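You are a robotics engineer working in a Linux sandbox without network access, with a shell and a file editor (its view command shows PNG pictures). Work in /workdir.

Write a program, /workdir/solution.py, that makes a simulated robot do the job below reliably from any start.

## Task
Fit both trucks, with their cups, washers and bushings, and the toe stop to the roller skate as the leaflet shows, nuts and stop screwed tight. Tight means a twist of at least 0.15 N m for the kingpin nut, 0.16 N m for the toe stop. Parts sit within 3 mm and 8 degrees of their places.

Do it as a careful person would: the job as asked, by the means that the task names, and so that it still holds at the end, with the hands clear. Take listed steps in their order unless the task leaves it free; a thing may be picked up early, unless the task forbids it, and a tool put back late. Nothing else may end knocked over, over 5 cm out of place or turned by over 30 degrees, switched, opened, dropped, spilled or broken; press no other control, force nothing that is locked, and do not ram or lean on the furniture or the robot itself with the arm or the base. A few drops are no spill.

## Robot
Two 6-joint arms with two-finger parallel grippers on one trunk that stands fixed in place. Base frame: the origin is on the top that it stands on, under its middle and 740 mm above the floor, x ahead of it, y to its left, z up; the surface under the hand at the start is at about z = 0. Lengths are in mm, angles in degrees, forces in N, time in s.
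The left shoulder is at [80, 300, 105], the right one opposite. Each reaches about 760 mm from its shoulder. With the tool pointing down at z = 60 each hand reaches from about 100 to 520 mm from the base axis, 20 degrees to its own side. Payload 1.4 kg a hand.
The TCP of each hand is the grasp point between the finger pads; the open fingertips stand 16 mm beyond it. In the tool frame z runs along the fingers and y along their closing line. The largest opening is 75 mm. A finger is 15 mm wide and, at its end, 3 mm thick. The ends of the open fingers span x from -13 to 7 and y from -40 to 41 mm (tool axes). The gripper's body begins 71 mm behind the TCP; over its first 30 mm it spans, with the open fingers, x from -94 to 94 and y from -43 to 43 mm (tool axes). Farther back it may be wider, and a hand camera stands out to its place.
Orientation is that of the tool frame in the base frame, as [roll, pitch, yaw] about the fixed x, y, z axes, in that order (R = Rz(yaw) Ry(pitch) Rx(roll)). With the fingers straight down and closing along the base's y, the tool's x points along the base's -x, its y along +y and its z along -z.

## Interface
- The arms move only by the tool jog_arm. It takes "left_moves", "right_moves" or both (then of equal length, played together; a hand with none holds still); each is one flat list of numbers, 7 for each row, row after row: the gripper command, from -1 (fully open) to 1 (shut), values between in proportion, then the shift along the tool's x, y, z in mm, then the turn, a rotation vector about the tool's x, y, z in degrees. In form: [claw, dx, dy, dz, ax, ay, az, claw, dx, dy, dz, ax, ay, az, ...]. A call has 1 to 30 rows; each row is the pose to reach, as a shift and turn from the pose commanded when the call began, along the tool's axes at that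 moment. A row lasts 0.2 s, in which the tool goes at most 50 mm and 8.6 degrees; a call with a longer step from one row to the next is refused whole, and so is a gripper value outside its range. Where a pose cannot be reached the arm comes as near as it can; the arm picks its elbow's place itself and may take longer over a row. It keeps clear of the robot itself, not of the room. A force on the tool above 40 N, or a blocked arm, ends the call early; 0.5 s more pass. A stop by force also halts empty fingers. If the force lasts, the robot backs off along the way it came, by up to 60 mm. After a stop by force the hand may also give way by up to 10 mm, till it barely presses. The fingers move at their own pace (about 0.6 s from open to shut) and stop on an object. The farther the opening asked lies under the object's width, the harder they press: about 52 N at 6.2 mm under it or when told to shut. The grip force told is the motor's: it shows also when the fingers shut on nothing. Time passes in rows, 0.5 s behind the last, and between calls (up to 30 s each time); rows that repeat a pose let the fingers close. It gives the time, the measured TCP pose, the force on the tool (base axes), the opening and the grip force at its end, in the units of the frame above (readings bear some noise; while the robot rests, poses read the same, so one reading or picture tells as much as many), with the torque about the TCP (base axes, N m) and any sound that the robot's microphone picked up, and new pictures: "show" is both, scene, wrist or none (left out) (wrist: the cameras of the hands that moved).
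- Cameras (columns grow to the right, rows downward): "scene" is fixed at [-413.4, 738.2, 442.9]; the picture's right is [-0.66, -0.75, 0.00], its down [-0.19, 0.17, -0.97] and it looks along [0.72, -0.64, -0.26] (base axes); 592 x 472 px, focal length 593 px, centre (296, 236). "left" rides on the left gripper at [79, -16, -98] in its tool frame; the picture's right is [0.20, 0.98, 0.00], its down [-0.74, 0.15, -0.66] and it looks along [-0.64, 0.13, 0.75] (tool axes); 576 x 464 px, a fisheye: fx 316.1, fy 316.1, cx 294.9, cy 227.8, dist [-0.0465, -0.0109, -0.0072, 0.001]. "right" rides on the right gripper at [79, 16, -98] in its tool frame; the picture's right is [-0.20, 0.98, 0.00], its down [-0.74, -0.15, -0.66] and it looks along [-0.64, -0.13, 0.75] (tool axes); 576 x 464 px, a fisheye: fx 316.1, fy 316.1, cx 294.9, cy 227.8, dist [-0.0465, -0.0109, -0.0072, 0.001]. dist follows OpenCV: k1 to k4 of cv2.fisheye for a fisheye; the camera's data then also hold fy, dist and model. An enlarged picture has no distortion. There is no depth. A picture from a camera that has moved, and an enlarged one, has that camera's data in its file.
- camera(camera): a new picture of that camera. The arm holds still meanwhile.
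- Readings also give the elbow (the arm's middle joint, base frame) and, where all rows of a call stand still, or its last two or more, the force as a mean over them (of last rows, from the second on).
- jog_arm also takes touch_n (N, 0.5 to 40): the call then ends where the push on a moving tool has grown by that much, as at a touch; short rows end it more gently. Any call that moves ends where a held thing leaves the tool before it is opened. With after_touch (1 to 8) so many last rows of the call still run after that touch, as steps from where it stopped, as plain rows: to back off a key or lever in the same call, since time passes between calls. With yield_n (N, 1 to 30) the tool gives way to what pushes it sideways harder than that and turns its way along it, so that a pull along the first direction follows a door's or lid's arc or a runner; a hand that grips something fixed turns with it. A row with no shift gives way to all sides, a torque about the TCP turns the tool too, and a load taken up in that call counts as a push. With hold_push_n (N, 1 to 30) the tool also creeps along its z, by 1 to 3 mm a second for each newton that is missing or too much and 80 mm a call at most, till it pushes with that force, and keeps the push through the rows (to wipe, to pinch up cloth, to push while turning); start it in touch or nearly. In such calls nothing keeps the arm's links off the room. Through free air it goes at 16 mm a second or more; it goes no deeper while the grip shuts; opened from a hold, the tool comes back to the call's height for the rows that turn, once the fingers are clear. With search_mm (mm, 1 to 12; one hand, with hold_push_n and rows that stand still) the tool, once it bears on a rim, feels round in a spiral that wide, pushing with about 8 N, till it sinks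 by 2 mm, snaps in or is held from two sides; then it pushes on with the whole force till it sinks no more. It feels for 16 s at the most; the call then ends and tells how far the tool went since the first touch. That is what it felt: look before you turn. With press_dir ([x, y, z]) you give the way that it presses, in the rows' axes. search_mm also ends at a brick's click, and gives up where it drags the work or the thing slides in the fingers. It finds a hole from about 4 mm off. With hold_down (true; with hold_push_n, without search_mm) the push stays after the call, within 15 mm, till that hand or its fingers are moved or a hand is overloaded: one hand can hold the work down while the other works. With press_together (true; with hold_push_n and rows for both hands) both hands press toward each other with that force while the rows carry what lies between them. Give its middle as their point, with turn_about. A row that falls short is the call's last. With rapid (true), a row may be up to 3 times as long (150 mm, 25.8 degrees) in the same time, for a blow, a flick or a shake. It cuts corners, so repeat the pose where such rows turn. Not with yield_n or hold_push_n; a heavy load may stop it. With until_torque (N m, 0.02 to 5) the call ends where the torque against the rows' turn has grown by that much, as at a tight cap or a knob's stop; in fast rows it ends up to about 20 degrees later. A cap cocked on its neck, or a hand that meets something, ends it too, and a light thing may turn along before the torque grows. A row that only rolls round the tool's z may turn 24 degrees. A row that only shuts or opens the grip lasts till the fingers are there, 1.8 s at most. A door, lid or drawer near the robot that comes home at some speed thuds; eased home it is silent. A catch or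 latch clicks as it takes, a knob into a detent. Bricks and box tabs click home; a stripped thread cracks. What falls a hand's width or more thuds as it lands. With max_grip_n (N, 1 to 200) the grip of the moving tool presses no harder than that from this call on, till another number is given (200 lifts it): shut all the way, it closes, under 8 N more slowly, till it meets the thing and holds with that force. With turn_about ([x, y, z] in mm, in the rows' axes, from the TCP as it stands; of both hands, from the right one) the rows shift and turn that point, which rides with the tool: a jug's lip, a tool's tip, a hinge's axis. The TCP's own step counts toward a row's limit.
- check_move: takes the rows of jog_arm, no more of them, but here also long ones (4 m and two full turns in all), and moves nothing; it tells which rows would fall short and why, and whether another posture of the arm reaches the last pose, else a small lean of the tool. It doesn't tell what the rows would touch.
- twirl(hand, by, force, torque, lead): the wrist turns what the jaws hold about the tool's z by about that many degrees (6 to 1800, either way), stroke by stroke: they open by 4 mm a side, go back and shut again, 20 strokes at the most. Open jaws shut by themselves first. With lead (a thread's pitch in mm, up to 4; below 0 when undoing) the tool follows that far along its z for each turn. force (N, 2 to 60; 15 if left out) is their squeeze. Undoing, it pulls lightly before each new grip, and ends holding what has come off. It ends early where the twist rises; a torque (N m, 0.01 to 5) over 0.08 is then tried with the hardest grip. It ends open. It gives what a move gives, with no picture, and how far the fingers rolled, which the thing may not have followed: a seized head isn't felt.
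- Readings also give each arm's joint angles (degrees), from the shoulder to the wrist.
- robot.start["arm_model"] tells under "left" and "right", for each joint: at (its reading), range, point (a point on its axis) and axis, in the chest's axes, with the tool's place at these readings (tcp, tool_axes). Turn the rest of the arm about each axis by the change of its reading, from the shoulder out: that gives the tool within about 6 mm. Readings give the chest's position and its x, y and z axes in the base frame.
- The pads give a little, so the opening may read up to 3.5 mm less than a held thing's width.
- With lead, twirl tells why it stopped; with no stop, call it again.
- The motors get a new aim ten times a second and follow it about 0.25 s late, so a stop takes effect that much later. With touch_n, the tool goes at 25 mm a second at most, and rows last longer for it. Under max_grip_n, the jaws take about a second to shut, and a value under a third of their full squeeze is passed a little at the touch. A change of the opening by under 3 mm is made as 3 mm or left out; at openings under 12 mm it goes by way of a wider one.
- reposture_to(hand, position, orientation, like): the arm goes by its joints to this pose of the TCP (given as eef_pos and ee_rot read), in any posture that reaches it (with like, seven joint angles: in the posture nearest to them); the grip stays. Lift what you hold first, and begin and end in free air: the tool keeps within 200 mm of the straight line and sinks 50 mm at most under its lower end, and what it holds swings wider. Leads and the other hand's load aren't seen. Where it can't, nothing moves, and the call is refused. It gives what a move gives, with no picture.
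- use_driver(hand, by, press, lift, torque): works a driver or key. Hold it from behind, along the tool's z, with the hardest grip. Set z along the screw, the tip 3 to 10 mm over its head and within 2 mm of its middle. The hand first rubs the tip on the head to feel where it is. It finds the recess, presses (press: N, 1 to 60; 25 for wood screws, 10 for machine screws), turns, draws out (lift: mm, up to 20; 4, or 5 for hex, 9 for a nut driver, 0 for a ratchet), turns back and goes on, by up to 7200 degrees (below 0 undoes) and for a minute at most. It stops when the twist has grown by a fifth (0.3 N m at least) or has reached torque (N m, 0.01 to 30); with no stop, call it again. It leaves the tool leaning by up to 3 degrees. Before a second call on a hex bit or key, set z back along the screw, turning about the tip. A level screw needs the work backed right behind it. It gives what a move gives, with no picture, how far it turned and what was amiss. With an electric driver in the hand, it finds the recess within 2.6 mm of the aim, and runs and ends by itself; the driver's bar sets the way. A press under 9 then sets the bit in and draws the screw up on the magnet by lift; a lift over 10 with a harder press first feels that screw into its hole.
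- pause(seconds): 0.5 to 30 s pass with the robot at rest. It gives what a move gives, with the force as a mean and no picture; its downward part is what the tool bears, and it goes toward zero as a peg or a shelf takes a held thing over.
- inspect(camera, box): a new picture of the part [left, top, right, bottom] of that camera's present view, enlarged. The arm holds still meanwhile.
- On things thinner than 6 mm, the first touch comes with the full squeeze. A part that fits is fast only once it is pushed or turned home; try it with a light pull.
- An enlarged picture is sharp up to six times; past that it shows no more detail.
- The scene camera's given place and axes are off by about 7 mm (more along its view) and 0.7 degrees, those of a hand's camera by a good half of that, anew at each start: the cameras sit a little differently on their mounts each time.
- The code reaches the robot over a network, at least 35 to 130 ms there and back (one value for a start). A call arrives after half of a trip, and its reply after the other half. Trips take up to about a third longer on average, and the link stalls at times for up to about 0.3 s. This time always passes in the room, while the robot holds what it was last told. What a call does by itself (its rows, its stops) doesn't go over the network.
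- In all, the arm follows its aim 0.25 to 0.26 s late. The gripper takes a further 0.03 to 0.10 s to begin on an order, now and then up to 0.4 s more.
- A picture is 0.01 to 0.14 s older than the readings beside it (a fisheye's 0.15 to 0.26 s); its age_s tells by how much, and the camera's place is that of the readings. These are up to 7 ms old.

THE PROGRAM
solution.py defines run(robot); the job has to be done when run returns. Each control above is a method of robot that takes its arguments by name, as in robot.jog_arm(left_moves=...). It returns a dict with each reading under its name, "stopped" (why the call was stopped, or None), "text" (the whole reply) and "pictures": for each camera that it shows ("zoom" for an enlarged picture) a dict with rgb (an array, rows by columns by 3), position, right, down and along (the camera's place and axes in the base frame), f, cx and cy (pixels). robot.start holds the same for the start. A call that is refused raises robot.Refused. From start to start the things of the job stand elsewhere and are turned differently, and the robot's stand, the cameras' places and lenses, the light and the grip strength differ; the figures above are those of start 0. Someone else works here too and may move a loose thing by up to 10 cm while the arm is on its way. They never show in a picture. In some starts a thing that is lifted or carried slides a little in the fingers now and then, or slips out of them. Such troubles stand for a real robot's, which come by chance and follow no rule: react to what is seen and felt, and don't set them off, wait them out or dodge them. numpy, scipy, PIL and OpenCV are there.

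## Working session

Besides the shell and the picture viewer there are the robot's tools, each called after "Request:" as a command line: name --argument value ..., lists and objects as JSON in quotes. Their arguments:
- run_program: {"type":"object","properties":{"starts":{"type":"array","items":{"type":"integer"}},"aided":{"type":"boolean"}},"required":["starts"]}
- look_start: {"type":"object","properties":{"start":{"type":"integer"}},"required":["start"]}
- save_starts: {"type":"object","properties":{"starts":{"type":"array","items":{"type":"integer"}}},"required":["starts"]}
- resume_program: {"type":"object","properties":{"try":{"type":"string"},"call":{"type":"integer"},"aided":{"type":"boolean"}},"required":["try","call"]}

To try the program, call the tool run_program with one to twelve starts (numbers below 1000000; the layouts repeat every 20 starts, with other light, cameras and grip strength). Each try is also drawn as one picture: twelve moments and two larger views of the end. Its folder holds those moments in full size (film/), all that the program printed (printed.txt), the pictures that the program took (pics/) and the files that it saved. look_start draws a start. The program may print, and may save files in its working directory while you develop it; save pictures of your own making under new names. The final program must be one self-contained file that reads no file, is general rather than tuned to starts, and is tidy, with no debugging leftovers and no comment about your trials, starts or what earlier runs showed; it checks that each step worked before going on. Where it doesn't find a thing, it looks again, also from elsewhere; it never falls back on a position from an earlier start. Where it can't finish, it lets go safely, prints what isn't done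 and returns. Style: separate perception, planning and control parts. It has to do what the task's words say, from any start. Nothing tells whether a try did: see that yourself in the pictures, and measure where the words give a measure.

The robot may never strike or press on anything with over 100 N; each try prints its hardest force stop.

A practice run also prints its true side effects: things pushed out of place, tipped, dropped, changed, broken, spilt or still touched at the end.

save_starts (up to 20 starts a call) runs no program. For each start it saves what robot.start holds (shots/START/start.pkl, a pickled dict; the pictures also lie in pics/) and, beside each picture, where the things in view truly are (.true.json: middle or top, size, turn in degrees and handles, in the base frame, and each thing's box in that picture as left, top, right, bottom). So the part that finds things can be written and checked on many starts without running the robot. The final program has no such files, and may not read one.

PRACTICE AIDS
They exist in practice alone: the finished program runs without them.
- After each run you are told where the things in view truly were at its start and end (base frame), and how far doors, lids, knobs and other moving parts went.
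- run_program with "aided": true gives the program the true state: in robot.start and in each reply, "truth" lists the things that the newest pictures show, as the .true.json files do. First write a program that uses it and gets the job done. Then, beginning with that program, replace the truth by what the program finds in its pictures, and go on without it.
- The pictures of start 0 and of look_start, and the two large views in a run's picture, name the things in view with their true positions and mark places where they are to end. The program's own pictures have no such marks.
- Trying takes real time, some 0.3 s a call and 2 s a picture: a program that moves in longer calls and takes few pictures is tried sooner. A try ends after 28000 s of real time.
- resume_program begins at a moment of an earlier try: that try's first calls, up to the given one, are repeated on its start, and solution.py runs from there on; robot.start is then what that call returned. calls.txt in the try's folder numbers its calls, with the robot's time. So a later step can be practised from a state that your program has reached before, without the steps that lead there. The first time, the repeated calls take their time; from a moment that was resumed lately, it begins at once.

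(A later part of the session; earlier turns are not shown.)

```bash
cd /workdir && cat src/a_geometry.py src/b_shapes.py src/c_robot.py
```

```text
"""Fits the trucks and the toe stop to a roller skate with two arms.

Lengths are in mm and angles in degrees. A pose is a 4 x 4 matrix, and a twist is a
rotation vector followed by a shift. The file has five parts: geometry, the shapes
of the job, perception, planning and control.
"""
import contextlib
import functools
import itertools

import cv2
import numpy as np
from scipy.linalg import block_diag
from scipy.spatial import ConvexHull
from scipy.spatial.transform import Rotation

# ======================================================================================
# Geometry
# ======================================================================================

EX, EY, EZ = np.eye(3)
DEG = np.pi / 180


def norm(v):
    return np.linalg.norm(v, axis=-1)


def unit(v):
    v = np.asarray(v, float)
    return v / np.maximum(norm(v)[..., None], 1e-12)


def angle_between(a, b):
    return np.arccos(np.clip((unit(a) * unit(b)).sum(-1), -1, 1)) / DEG


def rot(vector):
    return Rotation.from_rotvec(np.reshape(vector, (-1, 3)) * DEG).as_matrix().reshape(np.shape(vector) + (3,))


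def rotvec(R):
    return Rotation.from_matrix(R).as_rotvec() / DEG


def rot_onto(a, b):
    """The smallest rotation that takes direction a to direction b."""
    axis = np.cross(unit(a), unit(b))
    if norm(axis) < 1e-9:
        axis = np.cross(a, EX if abs(unit(a)[0]) < 0.9 else EY)
    return rot(unit(axis) * angle_between(a, b))


def pose(R, p=(0, 0, 0)):
    T = np.zeros(np.broadcast_shapes(np.shape(R)[:-2], np.shape(p)[:-1]) + (4, 4))
    T[..., :3, :3], T[..., :3, 3], T[..., 3, 3] = R, p, 1
    return T


def shift(p):
    return pose(np.eye(3), p)


def turn(vector, about=(0, 0, 0)):
    R = rot(vector)
    return pose(R, about - R @ np.asarray(about, float))


def inverse(T):
    R = np.swapaxes(T[..., :3, :3], -1, -2)
    return pose(R, -(R @ T[..., :3, 3:])[..., 0])


def apply(T, points):
    return np.asarray(points, float) @ T[:3, :3].T + T[:3, 3]


def from_twist(v):
    v = np.asarray(v, float)
    return pose(rot(v[..., :3]), v[..., 3:])


def to_twist(T):
    return np.concatenate([rotvec(T[..., :3, :3]), T[..., :3, 3]], -1)


def heading(degrees):
    a = np.asarray(degrees, float) * DEG
    return np.stack([np.cos(a), np.sin(a), np.zeros_like(a)], -1)


def spread(a, b, step):
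    """Evenly spaced points on the line from a to b, and the line's direction at each."""
    count = int(norm(b - a) / step + 0.5)
    t = (np.arange(count)[:, None] + 0.5) / max(count, 1)
    return a + t * (b - a), np.tile(unit(b - a), (count, 1))


class Lathe:
    """A solid of revolution about z.

    The profile lists (r, z) counter-clockwise. Of its corners, those in `rims` show as
    lines on the surface; the others show only where they bound the outline.
    """

    def __init__(self, paint, profile, rims=(), at=np.eye(4), weight=1.0):
        self.paint, self.rims, self.at, self.weight = paint, rims, at, weight
        self.profile = np.array(profile, float)
        run = np.diff(self.profile, axis=0)
        self.normals = unit(np.c_[run[:, 1], -run[:, 0]])
        r, z = self.profile.T
        self.middle = EZ * (z.min() + z.max()) / 2
        self.bound = np.hypot(r, z - self.middle[2]).max()

    def edges(self, eye, step):
        P, N = self.profile, self.normals
        side, bearing = np.hypot(*eye[:2]) + 1e-9, np.arctan2(eye[1], eye[0])
        level = N[:, 0] * P[:-1, 0] + N[:, 1] * (P[:-1, 1] - eye[2])
        found = []
        for i, (r, z) in enumerate(P[:-1]):
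            if r > 0:
                a = np.linspace(0, 2 * np.pi, max(int(2 * np.pi * r / step), 8), endpoint=False)
                before, after = (N[k, 0] * side * np.cos(a) > level[k] for k in (i - 1, i))
                out = heading((a[before | after if i in self.rims else before ^ after] + bearing) / DEG)
                found.append((out * r + EZ * z, out[:, [1, 0, 2]] * [-1, 1, 0]))
            if abs(level[i]) < abs(N[i, 0]) * side:
                half = np.arccos(level[i] / (N[i, 0] * side))
                for out in heading(np.array([bearing - half, bearing + half]) / DEG):
                    found.append(spread(out * r + EZ * z, out * P[i + 1, 0] + EZ * P[i + 1, 1], step))
        return found

    def depth(self, eye, rays):
        nearest = np.full(len(rays), np.inf)
        dd, od, oo = (rays[:, :2] ** 2).sum(1), rays[:, :2] @ eye[:2], eye[:2] @ eye[:2]
        dz = rays[:, 2]
        with np.errstate(all="ignore"):
            for (r0, z0), (r1, z1) in zip(self.profile, self.profile[1:]):
                if z0 == z1:
                    t = (z0 - eye[2]) / dz
                    rr = oo + t * (2 * od + t * dd)
                    hits = [(t, (rr - r0 * r0) * (rr - r1 * r1) <= 0)]
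                else:
                    k = (r1 - r0) / (z1 - z0)
                    r = r0 + k * (eye[2] - z0)
                    a, b = dd - (k * dz) ** 2, od - r * k * dz
                    root = np.sqrt(b * b - a * (oo - r * r))
                    hits = [(t, (eye[2] + t * dz - z0) * (eye[2] + t * dz - z1) <= 0)
                            for t in ((-b - root) / a, (root - b) / a)]
                for t, inside in hits:
                    nearest = np.where(inside & (t > 0) & (t < nearest), t, nearest)
        return nearest


class Block:
    """The convex hull of some corners. Folds sharper than `crease` degrees show as lines."""

    def __init__(self, paint, corners, crease=60.0, at=np.eye(4), weight=1.0):
        self.paint, self.at, self.weight = paint, at, weight
        self.corners = np.array(corners, float)
        hull = ConvexHull(self.corners)
        self.planes = np.unique(hull.equations.round(6), axis=0)
        self.folds = []
        for i, (triangle, neighbours) in enumerate(zip(hull.simplices, hull.neighbors)):
            for k, j in enumerate(neighbours):
                bend = angle_between(hull.equations[i, :3], hull.equations[j, :3])
                if i < j and bend > 0.5:
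                    ends = self.corners[np.delete(triangle, k)]
                    self.folds.append((ends, hull.equations[[i, j]], bend > crease))
        self.middle = self.corners.mean(0)
        self.bound = norm(self.corners - self.middle).max()

    def edges(self, eye, step):
        found = []
        for ends, planes, sharp in self.folds:
            facing = (planes[:, :3] @ eye + planes[:, 3] > 0).sum()
            if facing == 1 or (sharp and facing == 2):
                found.append(spread(*ends, step))
        return found

    def depth(self, eye, rays):
        slope = rays @ self.planes[:, :3].T
        with np.errstate(all="ignore"):
            t = -(self.planes[:, :3] @ eye + self.planes[:, 3]) / slope
        enter = np.where(slope < 0, t, -np.inf).max(1)
        leave = np.where(slope >= 0, t, np.inf).min(1)
        return np.where((enter <= leave) & (enter > 0), enter, np.inf)


def prism(outline, bottom, top):
    return [(x, y, z) for x, y in outline for z in (bottom, top)]


def box(low, high):
    return list(itertools.product(*zip(low, high)))


def rod(radius, bottom, top):
    return [(0, bottom), (radius, bottom), (radius, top), (0, top)]


def ring(outer, inner, bottom, top, bevel, mouth):
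    """The profile of a ring with bevelled edges outside and inside."""
    return [(inner + mouth, bottom), (outer - bevel, bottom), (outer, bottom + bevel), (outer, top - bevel),
            (outer - bevel, top), (inner + mouth, top), (inner, top - mouth), (inner, bottom + mouth),
            (inner + mouth, bottom)]


def rounded(corners, cuts):
    """A polygon with arcs that begin `cuts` before its corners."""
    corners, outline = np.array(corners, float), []
    for before, corner, after, cut in zip(np.roll(corners, 1, 0), corners, np.roll(corners, -1, 0), cuts):
        a, b = unit(before - corner), unit(after - corner)
        bulge = 2 * np.sin(angle_between(a, b) * DEG / 2)
        outline += [corner + cut * ((1 - t) ** 2 * a + t * t * b) / ((1 - t) ** 2 + bulge * t * (1 - t) + t * t)
                    for t in np.linspace(0, 1, 5 if cut else 1)]
    return outline


def beads(a, b, radius):
    """Spheres (x, y, z, radius) that cover a capsule."""
    count = int(norm(np.subtract(a, b)) / max(radius, 3)) + 2
    return np.c_[np.linspace(a, b, count), np.full(count, radius)]


def place_beads(T, spheres):
    return spheres[:, :3] @ np.swapaxes(T[..., :3, :3], -1, -2) + T[..., None, :3, 3]


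def lowest(T, spheres):
    return (place_beads(T, spheres)[:, 2] - spheres[:, 3]).min()


def slab(T, low, high):
    return T @ shift(np.add(low, high) / 2), np.subtract(high, low) / 2


def drum(T, radius, bottom, top):
    return T @ shift(EZ * (bottom + top) / 2), (radius, (top - bottom) / 2)


class Frame:
    """A pose relative to a parent frame. With a covariance, fits may move it."""

    def __init__(self, T, sigma=None, parent=None):
        self.parent = parent
        self.expect(T, sigma)

    def expect(self, T, sigma):
        """Sets the pose, and how far it may be off: six deviations or a covariance."""
        self.T, self.prior = T.copy(), T.copy()
        self.cov = np.diag(np.square(sigma)) if np.ndim(sigma) == 1 else sigma

    def chain(self):
        return [self] + (self.parent.chain() if self.parent else [])

    @property
    def world(self):
        return self.parent.world @ self.T if self.parent else self.T


# ======================================================================================
# The shapes of the job. The world frame is the board's: the table top under its middle.
# ======================================================================================

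ORIGIN = np.eye(4)
MAT_HALF, MAT_TOP, STAND_TOP = np.array([130.0, 330.0]), 12.0, 21.5
SKATE = shift((0, 5, 202.8))
LEAFLET = pose(rot([0, 32, 0]), (157, 0, 0))
PINS = [SKATE @ shift((0, y, 0)) for y in (34, -34)]
SOCKETS = [SKATE @ shift((0, y, 0)) for y in (70, -70)]
BOSS = SKATE @ shift((0, -106, 0))
PIN_TOP, SOCKET_TOP, BOSS_TOP = 49.7, 7.0, 24.0
WASHER_PEGS = [shift((-95, y, 0)) for y in (300, 245, -245, -300)]
TRUCK_PEGS = [shift((45, y, 0)) for y in (222, -232)]
STOP_HOLDER = shift((-95, -174, 0))


def floor_level(p):
    xy = np.asarray(p)[..., :2]
    on_peg = norm(xy[..., None, :] - np.array(WASHER_PEGS)[:, :2, 3]).min(-1) < 16
    on_stand = (np.abs(xy - (0, 16)) < (59, 93)).all(-1)
    return np.where(on_peg | on_stand, STAND_TOP, MAT_TOP * (np.abs(xy) < MAT_HALF).all(-1))


def mirrored(half):
    return half + [(-x, y) for x, y in half[::-1]]


BENCH_SHAPE = [
    Block("wood", box((-500, -900, -30), (400, 900, 0)), weight=0),
    Block("mat", box((*-MAT_HALF, 0), (*MAT_HALF, MAT_TOP))),
    Block("black", prism(rounded(mirrored([(59, -77), (59, 108.5)]), [4] * 4), MAT_TOP, STAND_TOP), crease=99),
    Block("any", box((0, 76, 0), (30, 500, 302)), at=LEAFLET, weight=0),
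    Lathe("wood", ring(14, 5, MAT_TOP, 29.5, 0.4, 0.4), (6,), STOP_HOLDER),
    *[Lathe("wood", [(0, 12), (7.5, 12), (7.5, 22), (3.5, 22), (3.5, 28), (1.5, 31), (0, 31)], at=T, weight=0)
      for T in WASHER_PEGS],
    *[Lathe("wood", [(0, 12), (11, 12), (11, 30), (4, 30), (4, 38), (2, 41), (0, 41)], at=T, weight=0)
      for T in TRUCK_PEGS],
    *[Block("wood", box((38, y - 7, 12), (52, y + 7, 15)), weight=0) for y in (258, -268)],
]
SOLE_OUTLINE = mirrored([(15, -106), (36, -88), (44, -50), (34, 85), (18, 105)])
SKATE_SHAPE = [
    Block("black", prism(rounded(mirrored([(12.1, -120), (25.8, -70.5), (20.7, 87.8)]), [7, 0, 7, 7, 0, 7]), -8, 0),
          crease=99, at=SKATE, weight=0.5),
    Block("black", prism(rounded(mirrored([(25.8, -70.5), (20.7, 87.8)]), [0, 7, 7, 0]), -6.1, -1),
          crease=99, at=SKATE, weight=0.5),
    Block("sole", prism(SOLE_OUTLINE, -26, -6.15), at=SKATE, weight=0),
    Block("teal", prism(SOLE_OUTLINE, -50, -26) + box((-32, 5, -165), (32, 90, -160)), at=SKATE, weight=0),
    Lathe("steel", ring(10.5, 4.2, -0.5, BOSS_TOP, 0.5, 1), (2, 6), BOSS),
    *[Lathe("steel", ring(11.25, 7.9, -0.5, SOCKET_TOP, 0.5, 1), (2, 6), T) for T in SOCKETS],
    *[Lathe("steel", [(0, 0), (8.5, 0), (8.5, 4.05), (3.78, 4.05), (3.78, PIN_TOP - 1), (2.8, PIN_TOP),
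                      (0, PIN_TOP)], (2, 3), T) for T in PINS],
]
SURROUNDINGS = [
    Block("teal", prism(SOLE_OUTLINE, -85, -20) + box((-38, -25, -185), (38, 100, -160)), at=SKATE),
    Block("any", box((360, -900, 0), (500, 900, 900))),
    Block("any", box((-500, -900, 0), (500, -570, 900))),
    Block("any", box((-500, 570, 0), (500, 900, 70))),
]

FLOORS = [slab(ORIGIN, (-700, -900, -50), (500, 900, 0)), slab(ORIGIN, (*-MAT_HALF, -50), (*MAT_HALF, MAT_TOP))]
CLUTTER = 70.0
FIXTURES = [
    slab(ORIGIN, (-59, -77, 0), (59, 109, 22)),
    slab(ORIGIN, (380, -900, 0), (500, 900, 900)),
    slab(ORIGIN, (-500, -700, 0), (500, -578, 900)),
    slab(ORIGIN, (-500, 560, 0), (500, 900, 70)),
    slab(LEAFLET, (-3, 73, 0), (100, 503, 305)),
    slab(SKATE, (-26, -120, -10), (26, 88, 0)),
    slab(SKATE, (-45, -106, -85), (45, 106, -6)),
    slab(SKATE, (-38, -20, -190), (38, 100, -80)),
    drum(BOSS, 10.5, -5, BOSS_TOP),
    drum(STOP_HOLDER, 14, 0, 30),
    *[drum(T, 11.3, -5, SOCKET_TOP) for T in SOCKETS],
    *[drum(T, 4, -5, PIN_TOP) for T in PINS],
    *[drum(T, 7.5, 0, 31) for T in WASHER_PEGS],
    *[drum(T, radius, 0, top) for T in TRUCK_PEGS for radius, top in ((12, 30), (4.5, 42))],
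]


class Kind:
    """A kind of loose part. Its z points up when it is fitted, and its origin is its middle.

    The fingers close on `radius`, and stay above `grip_floor` so that they don't meet the skate.
    """

    def __init__(self, name, shape, radius, half, grip_floor, two_sided=False):
        self.name, self.shape, self.two_sided = name, shape, two_sided
        self.radius, self.half, self.grip_floor = radius, half, grip_floor
        self.bulk = [drum(ORIGIN, radius, -half, half)]
        self.guards = []
        self.beads = np.array([[0, 0, 0, np.hypot(radius, half)]])

    def drop(self, axis):
        """How far the part reaches below its middle when its axis points this way."""
        return self.half * abs(axis[2]) + self.radius * norm(axis[:2])


CUP = Kind("cup", [Lathe("steel", [(0, -7.9), (6.95, -7.9), (7.5, -7.35), (7.5, -4.9), (7.5, 7.35), (6.95, 7.9),
                                   (5.65, 7.9), (4.45, 6.65), (4.45, -5), (0, -5)], (2, 3, 4, 7))], 7.5, 7.9, 1.0)
WASHER = Kind("washer", [Lathe("steel", ring(12, 4.6, -1.2, 1.2, 0.4, 0.3), (3,))], 12, 1.2, -6, True)
BUSHING = Kind("bushing", [Lathe("yellow", ring(10.5, 4.5, -6, 6, 0.7, 0.7), (6, 7))], 10.5, 6, -3.5, True)
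NUT = Kind("nut", [Lathe("yellow", ring(10.8, 4.25, -5.5, 5.5, 0.4, 0.5), (6, 7))], 11, 5.5, -3, True)
STOP = Kind("toe stop", [
    Lathe("pink", [(0, -5.1), (11.8, -5.1), (19, -1), (19, 15.3), (17.9, 17.9), (15.3, 19), (0, 19)], (2,)),
    Lathe("steel", [(0, -19), (2.9, -19), (3.9, -18), (3.9, -5.1), (0, -5.1)])], 19, 19, 3)

AXLE = pose(rot([-90, 0, 0]), (24, 0, 9.2))
WHEELS = [AXLE @ shift(EZ * along) for along in (-55, 55)]
PIVOT = np.array([36, 0, -17.8])
PIVOT_BLOCK = (24, -5.5, -1.5), (39.2, 5.5, 9.7)
TRUCK = Kind("truck", [
    Lathe("steel", ring(13, 5.9, -2.6, 2.6, 0.3, 0.3), (3, 6)),
    Lathe("steel", [(0, -38.7), (4.65, -38.7), (7.9, -10), (7.9, 10), (4.65, 38.7), (0, 38.7)], at=AXLE),
    Lathe("steel", rod(4, 0, 17), at=shift(PIVOT)),
    Block("steel", box((9, -7.5, -2.4), (26, 7.5, 2.4)), weight=0.5),
    Block("steel", box(*PIVOT_BLOCK), weight=0.5),
    *[Lathe("pink", [(0, -9), (14.9, -9), (14.9, -15), (23.85, -15), (27, -11.85), (27, 11.85), (23.85, 15),
                     (14.9, 15), (14.9, 9), (0, 9)], (2, 7), T) for T in WHEELS]], 7.9, 2.6, 3.6)
TRUCK.guards = TRUCK.bulk = [*[drum(T, 27, -15, 15) for T in WHEELS], drum(AXLE, 7.5, -40, 40),
                             drum(ORIGIN, 13, -2.6, 2.6), drum(shift(PIVOT), 4, 0, 20), slab(ORIGIN, *PIVOT_BLOCK)]
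TRUCK.beads = np.array([(24, -55, 9, 30), (24, 55, 9, 30), (0, 0, 0, 14), (30, 0, -3, 20)], float)
KIT = {CUP: 2, WASHER: 4, BUSHING: 4, TRUCK: 2, NUT: 2, STOP: 1}


# ======================================================================================
# The robot: kinematics, outer shape, and the error of its readings
# ======================================================================================

SIDES = {"left": 1, "right": -1}
JOINT_LOW = np.array([-148, -88, 2, -88, 2, -118.0])
JOINT_HIGH = np.array([173, 118, 154, 88, 178, 118.0])
STIFFNESS = np.array([80, 80, 80, 10, 10, 10.0])
UPPER_ARM, FOREARM, WRIST_LINK = 264.0, (245.0, 0.0, 60.0), 74.0
FLANGE = pose(rot([0, 90, 0]), [166.25, 0, -44])


def shoulder(side):
    return np.array([60, 300 * side, 105.1])


def link_poses(side, q):
    """Poses of the five links and the tool, for joint angles of shape (..., 6)."""
    q = np.asarray(q, float)
    joints = ((shoulder(side), -side * EZ, 0), ((20, 0, 0), EY, 0), ((0, 0, UPPER_ARM), EY, 90),
              (FOREARM, EY, 0), ((WRIST_LINK, 0, 0), side * EZ, 90), ((0, 0, 0), -side * EX, 0))
    T, links = np.eye(4), []
    for i, (origin, axis, zero) in enumerate(joints):
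        T = T @ pose(rot((q[..., i, None] - zero) * axis), origin)
        links.append(T)
    return links[:5] + [T @ FLANGE]


def forward(side, q):
    return link_poses(side, q)[-1]


def backward(side, T):
    """Joint angles for tool poses of shape (..., 4, 4); beyond the limits where there are none."""
    flange = T @ inverse(FLANGE)
    wrist = flange[..., :3, 3] - shoulder(side)
    swing = np.arctan2(wrist[..., 1], wrist[..., 0])
    R = rot(-swing[..., None] / DEG * EZ) @ flange[..., :3, :3]
    pitch = np.arctan2(-R[..., 2, 0], R[..., 0, 0])
    out = norm(wrist[..., :2]) - 20 - WRIST_LINK * np.cos(pitch)
    up = wrist[..., 2] + WRIST_LINK * np.sin(pitch)
    span = np.hypot(out, up)
    cosine = (UPPER_ARM ** 2 + span ** 2 - np.dot(FOREARM, FOREARM)) / (2 * UPPER_ARM * span)
    lean = np.arctan2(out, up) - np.arccos(np.clip(cosine, -1, 1))
    droop = np.arctan2(FOREARM[2], FOREARM[0]) - np.arctan2(
        up - UPPER_ARM * np.cos(lean), out - UPPER_ARM * np.sin(lean))
    q = np.stack([-side * swing, lean, droop - lean + np.pi / 2, pitch - droop,
                  np.pi / 2 + side * np.arcsin(np.clip(R[..., 1, 0], -1, 1)),
                  side * np.arctan2(R[..., 1, 2], R[..., 1, 1])], -1) / DEG
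    return np.where((np.abs(cosine) < 0.995)[..., None], q, JOINT_LOW - 90)


def slack(q):
    """How far the joints are from their nearest limit."""
    return np.minimum(q - JOINT_LOW, JOINT_HIGH - q).min(-1)


def overshoot(side, q, force):
    """How far beyond a posture the soft joints must be commanded for the pads to push with a force."""
    pads = (forward(side, q + 1e-3 * np.eye(7)[:, 1:]) @ (*PAD, 1))[:, :3]
    return (pads[1:] - pads[0]) @ force / DEG ** 2 / STIFFNESS


def aim(bearing, lean, roll=0.0):
    """Tool axes with the fingers leaning `lean` from straight down toward `bearing`."""
    bearing, lean, roll = (np.asarray(a, float)[..., None] for a in (bearing, lean, roll))
    return rot(bearing * EZ) @ rot((180 - lean) * EY) @ rot(roll * EZ)


LINK_BEADS = [
    np.r_[beads((0, 0, -85), (0, 0, -50), 46), beads((13, -8, -7), (13, 8, -7), 49)],
    np.r_[beads((0, 0, 45), (0, 0, 220), 35), beads((0, -15, 264), (0, 15, 264), 46)],
    np.r_[beads((60, 0, 60), (215, 0, 60), 30), beads((245, -12, 60), (245, 12, 60), 36)],
    beads((55, 0, 55), (74, 0, 60), 40),
    beads((0, 0, 20), (30, 0, 0), 32),
]
LINK_SHAPES = [[Block("finger", box((group[:, :3] - group[:, 3:]).min(0), (group[:, :3] + group[:, 3:]).max(0)))]
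               for group in LINK_BEADS]
MAST = [drum(shift((10, 0, 0)), 50, 0, 90), drum(pose(rot([0, -21, 0]), (27, 0, 70)), 22, 0, 520),
        slab(ORIGIN, (-190, -70, 560), (-50, 70, 720)),
        *[slab(shift(shoulder(side)), (-38, -100, -110), (38, 100, -80)) for side in (-1, 1)]]

WIDE_OPEN = 75.0
PAD = np.array([0, 0, 10.5])
TIP_CORNERS = np.array([(6, 0, 16), (-6.6, 0, 16)])
# Each section of a finger is its z, the x of its back and of its front, and its thickness.
FINGER_SECTIONS = [(14.6, -7.5, 6.1, 3), (11, -10.5, 6, 3.8), (7, -14, 6, 4.6), (2, -18.5, 6, 5.6),
                   (-4, -24, 6, 6.8), (-11, -31, 6.5, 9), (-20, -39, 7, 13), (-33, -53, 8, 19), (-52, -90, 10, 28)]
FINGER_KNUCKLE = [(5.8, 1.05, -9.4), (5.8, 7.35, -9.4), (-28.5, 1.05, -9.4), (-28.5, 5.2, -9.4)]
FINGER_SHAPES = {sign: [
    Block("finger", np.multiply(corners, (1, sign, 1)), crease=179, weight=weight) for corners, weight in (
        (FINGER_KNUCKLE + [(x, y, 15.3) for x in (6, -6.6) for y in (-0.2, 3)], 1),
        (FINGER_KNUCKLE + [(5.4, 3.45, -57), (5.4, 27.4, -57), (-70.7, 3.45, -57), (-70.7, 17, -57)], 1),
        (box((-90, 2, -75), (9, 32, -50)), 0))] for sign in (-1, 1)}
PALM_SHAPE = [Block("finger", box((-94, -50, -100), (11, 50, -66)), weight=0),
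              Lathe("finger", rod(34, -210, -100), at=shift((-44, 0, 0)), weight=0)]
CAMERA_SHAPE = [Block("finger", box((-16, -16, -26), (16, 16, -0.5)), weight=0)]


@functools.lru_cache(64)
def hand_beads(side, gap):
    """Spheres that cover the gripper and its camera, in the tool's axes."""
    lens = np.array([83, -17 * side, -103])
    rows = [beads((-44, 0, -105), (-44, 0, -150), 36), beads(lens, lens + (3, 0, -3), 21),
            beads(lens, (-15, 0, -118), 9)]
    rows += [beads((x, -34, -82), (x, 34, -82), 18) for x in (-80, -56, -32, -8)]
    for sign in (-1, 1):
        for z, back, front, thick in FINGER_SECTIONS:
            r = thick / 2
            rows.append(beads((back + r, sign * (gap / 2 + r), z), (front - r, sign * (gap / 2 + r), z), r))
    return np.concatenate(rows)


def coarse(spheres):
    return spheres[(spheres[:, 3] > 4) | (np.arange(len(spheres)) % 5 == 0)]


def weight_moments(side, q):
    """The moment of the arm's own weight about each joint, roughly, in N m."""
    links = link_poses(side, q)
    weights = ((1, (0, 0, 150), 14), (2, (130, 0, 50), 10), (3, (60, 0, 50), 5), (5, (-40, 0, -110), 8))
    places = {k: links[k][..., :2, :] @ (*p, 1) for k, p, _ in weights}
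    moments = []
    for joint, axis in enumerate((2, 1, 1, 1, 2, 0)):
        hinge = links[min(joint, 4)]
        lever = sum(newtons * (places[k] - hinge[..., :2, 3]) for k, _, newtons in weights if k >= joint)
        moments.append(lever[..., 0] * hinge[..., 1, axis] - lever[..., 1] * hinge[..., 0, axis])
    return np.stack(moments, -1) / 1000


class Calibration:
    """A Kalman filter for where the hands truly are, given what the motors read.

    The state has rows of six: the pose of the robot in the world, then for each arm the errors
    of its stand and of its tool, and joint errors that are constant, grow with the angle, grow
    with the weight borne, follow the backlash, or hold only near the present posture.
    """

    ROBOT_SIGMA = [(0.1, 0.1, 2, 20, 20, 0.5)]
    ARM_SIGMA = [(0.2, 0.2, 0.1, 1.5, 1.5, 1.5), (0.4, 0.4, 0.4, 1, 1, 1), (1, 1, 1, 2, 2, 3),
                 (0.3, 0.3, 0.3, 0.5, 0.5, 0.5), (0.01, 0.1, 0.1, 0.5, 0.5, 0.5),
                 (0.15, 0.03, 0.03, 0.1, 0.15, 0.15), (0.1, 0.08, 0.08, 0.2, 0.25, 0.3)]
    FLOOR = np.diag(np.square([0.06, 0.06, 0.06, 0.25, 0.25, 0.25]))
    NEARBY = 25.0

    def __init__(self):
        self.origin = ORIGIN
        self.sigma = np.ravel(self.ROBOT_SIGMA + 2 * self.ARM_SIGMA)
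        self.state, self.cov = np.zeros(len(self.sigma)), np.diag(self.sigma ** 2)

    @property
    def base(self):
        return from_twist(self.state[:6]) @ self.origin

    def _entries(self, side):
        return np.r_[0:6, 6 * len(self.ARM_SIGMA) * (side < 0) + np.arange(6, 6 + 6 * len(self.ARM_SIGMA))]

    def tool_pose(self, side, q, backlash, change=0.0):
        state = self.state[self._entries(side)] + change
        robot, stand, tool, zero, gain, sag, play, near = np.moveaxis(state.reshape(state.shape[:-1] + (-1, 6)), -2, 0)
        q = q + zero + gain * (q - (20, 25, 80, 45, 90, 0)) / 60 + sag * weight_moments(side, q) + play * backlash + near
        stand = shift(shoulder(side)) @ from_twist(stand) @ shift(-shoulder(side))
        return from_twist(robot) @ self.origin @ stand @ forward(side, q) @ from_twist(tool)

    def expect(self, side, q, backlash):
        """The tool's pose, its slopes along the state, and its covariance."""
        entries = self._entries(side)
        T = self.tool_pose(side, q, backlash, 1e-3 * np.eye(len(entries) + 1)[:, 1:])
        J = np.zeros((6, len(self.state)))
        J[:, entries] = to_twist(inverse(T[0]) @ T[1:]).T / 1e-3
        return T[0], J, J @ self.cov @ J.T + self.FLOOR

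    def learn(self, side, q, backlash, seen, seen_cov):
        """Takes over a tool pose that a fit has found, starting from the expected one."""
        T, J, cov = self.expect(side, q, backlash)
        gain = self.cov @ J.T @ np.linalg.inv(cov)
        self.state = self.state + gain @ to_twist(inverse(T) @ seen)
        self.cov = self.cov - gain @ (cov - seen_cov) @ gain.T

    def doubt(self, side):
        """Gives an arm back some of its first uncertainty."""
        entries = self._entries(side)[6:]
        self.cov = self.cov.copy()
        self.cov[entries, entries] += 0.5 * self.sigma[entries] ** 2

    def travel(self, side, degrees):
        """Forgets what held only near the former posture."""
        near, kept = self._entries(side)[-6:], np.exp(-degrees / self.NEARBY)
        self.state[near] *= kept
        self.cov[near] *= kept
        self.cov[:, near] *= kept
        self.cov[near, near] += (1 - kept ** 2) * self.sigma[near] ** 2


def read_pose(reply, name):
    R = Rotation.from_euler("xyz", reply[name + "_ee_rot"], degrees=True).as_matrix()
    return pose(R, reply[name + "_eef_pos"])


def camera_pose(data):
    R = Rotation.from_matrix(np.transpose([data["right"], data["down"], data["along"]])).as_matrix()
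    return pose(R, data["position"])


class Arm:
    """What is known of one arm. `goal` is the commanded pose, in the terms of the readings."""

    def __init__(self, name, start, calibration):
        self.name, self.side, self.calibration = name, SIDES[name], calibration
        self.goal, self.opening = read_pose(start, name), WIDE_OPEN
        self.backlash, self.lag = np.zeros(6), np.zeros(6)
        self.tool = Frame(ORIGIN)
        self.camera = Frame(inverse(self.goal) @ camera_pose(start["pictures"][name]), parent=self.tool)
        self.lens, self.cast = Lens(start["pictures"][name]), np.zeros(2)
        self.fingers = {sign: Frame(ORIGIN, parent=self.tool) for sign in (-1, 1)}
        self.q, self.held = backward(self.side, self.goal), None
        self.read(start)

    def read(self, reply):
        q = backward(self.side, read_pose(reply, self.name))
        self.gap = reply[self.name + "_finger_gap"]
        self.force, self.torque = (np.array(reply[self.name + key]) for key in ("_ft_force", "_wrist_torque"))
        self.calibration.travel(self.side, max(np.abs(q - self.q).max() - 1, 0.2))
        self.q = q
        self.refresh()

    def refresh(self):
        T, _, cov = self.calibration.expect(self.side, self.q, self.backlash)
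        self.tool.expect(T, cov)
        for sign, finger in self.fingers.items():
            finger.T = shift(EY * sign * self.gap / 2)

    def learn(self, fit):
        self.calibration.learn(self.side, self.q, self.backlash, self.tool.T, fit.covariance(self.tool))

    def true_pose(self, q):
        return self.calibration.tool_pose(self.side, q, self.backlash)

    def solve(self, T, rounds=3):
        """The joint readings at which the tool truly has the poses T."""
        q = backward(self.side, inverse(self.calibration.base) @ T)
        for _ in range(rounds):
            q = np.clip(q, JOINT_LOW - 15, JOINT_HIGH + 15)
            q = backward(self.side, forward(self.side, q) @ inverse(self.true_pose(q)) @ T)
        return q

    def scene(self):
        return [(PALM_SHAPE, self.tool), (CAMERA_SHAPE, self.camera),
                *[(FINGER_SHAPES[sign], finger) for sign, finger in self.fingers.items()]]

    def links(self):
        """The arm without its hand, roughly, as a scene."""
        return [(shape, Frame(self.calibration.base @ T)) for shape, T in zip(LINK_SHAPES, link_poses(self.side, self.q))]

    def hand(self, gap=None):
        """Spheres that cover the hand and what it holds."""
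        spheres = hand_beads(self.side, self.gap if gap is None else gap)
        if self.held is None:
            return spheres
        load = self.held.kind.beads
        return np.r_[spheres, np.c_[place_beads(self.held.frame.T, load), load[:, 3]]]

    def body(self, q):
        """Spheres that cover the whole arm in the world, at one posture or several."""
        links = [self.calibration.base @ T for T in link_poses(self.side, np.atleast_2d(q))[:5]]
        links.append(self.true_pose(np.atleast_2d(q)))
        return np.concatenate([np.c_[centres, group[:, 3]]
                               for T, group in zip(links, LINK_BEADS + [coarse(self.hand())])
                               for centres in place_beads(T, group)])
```

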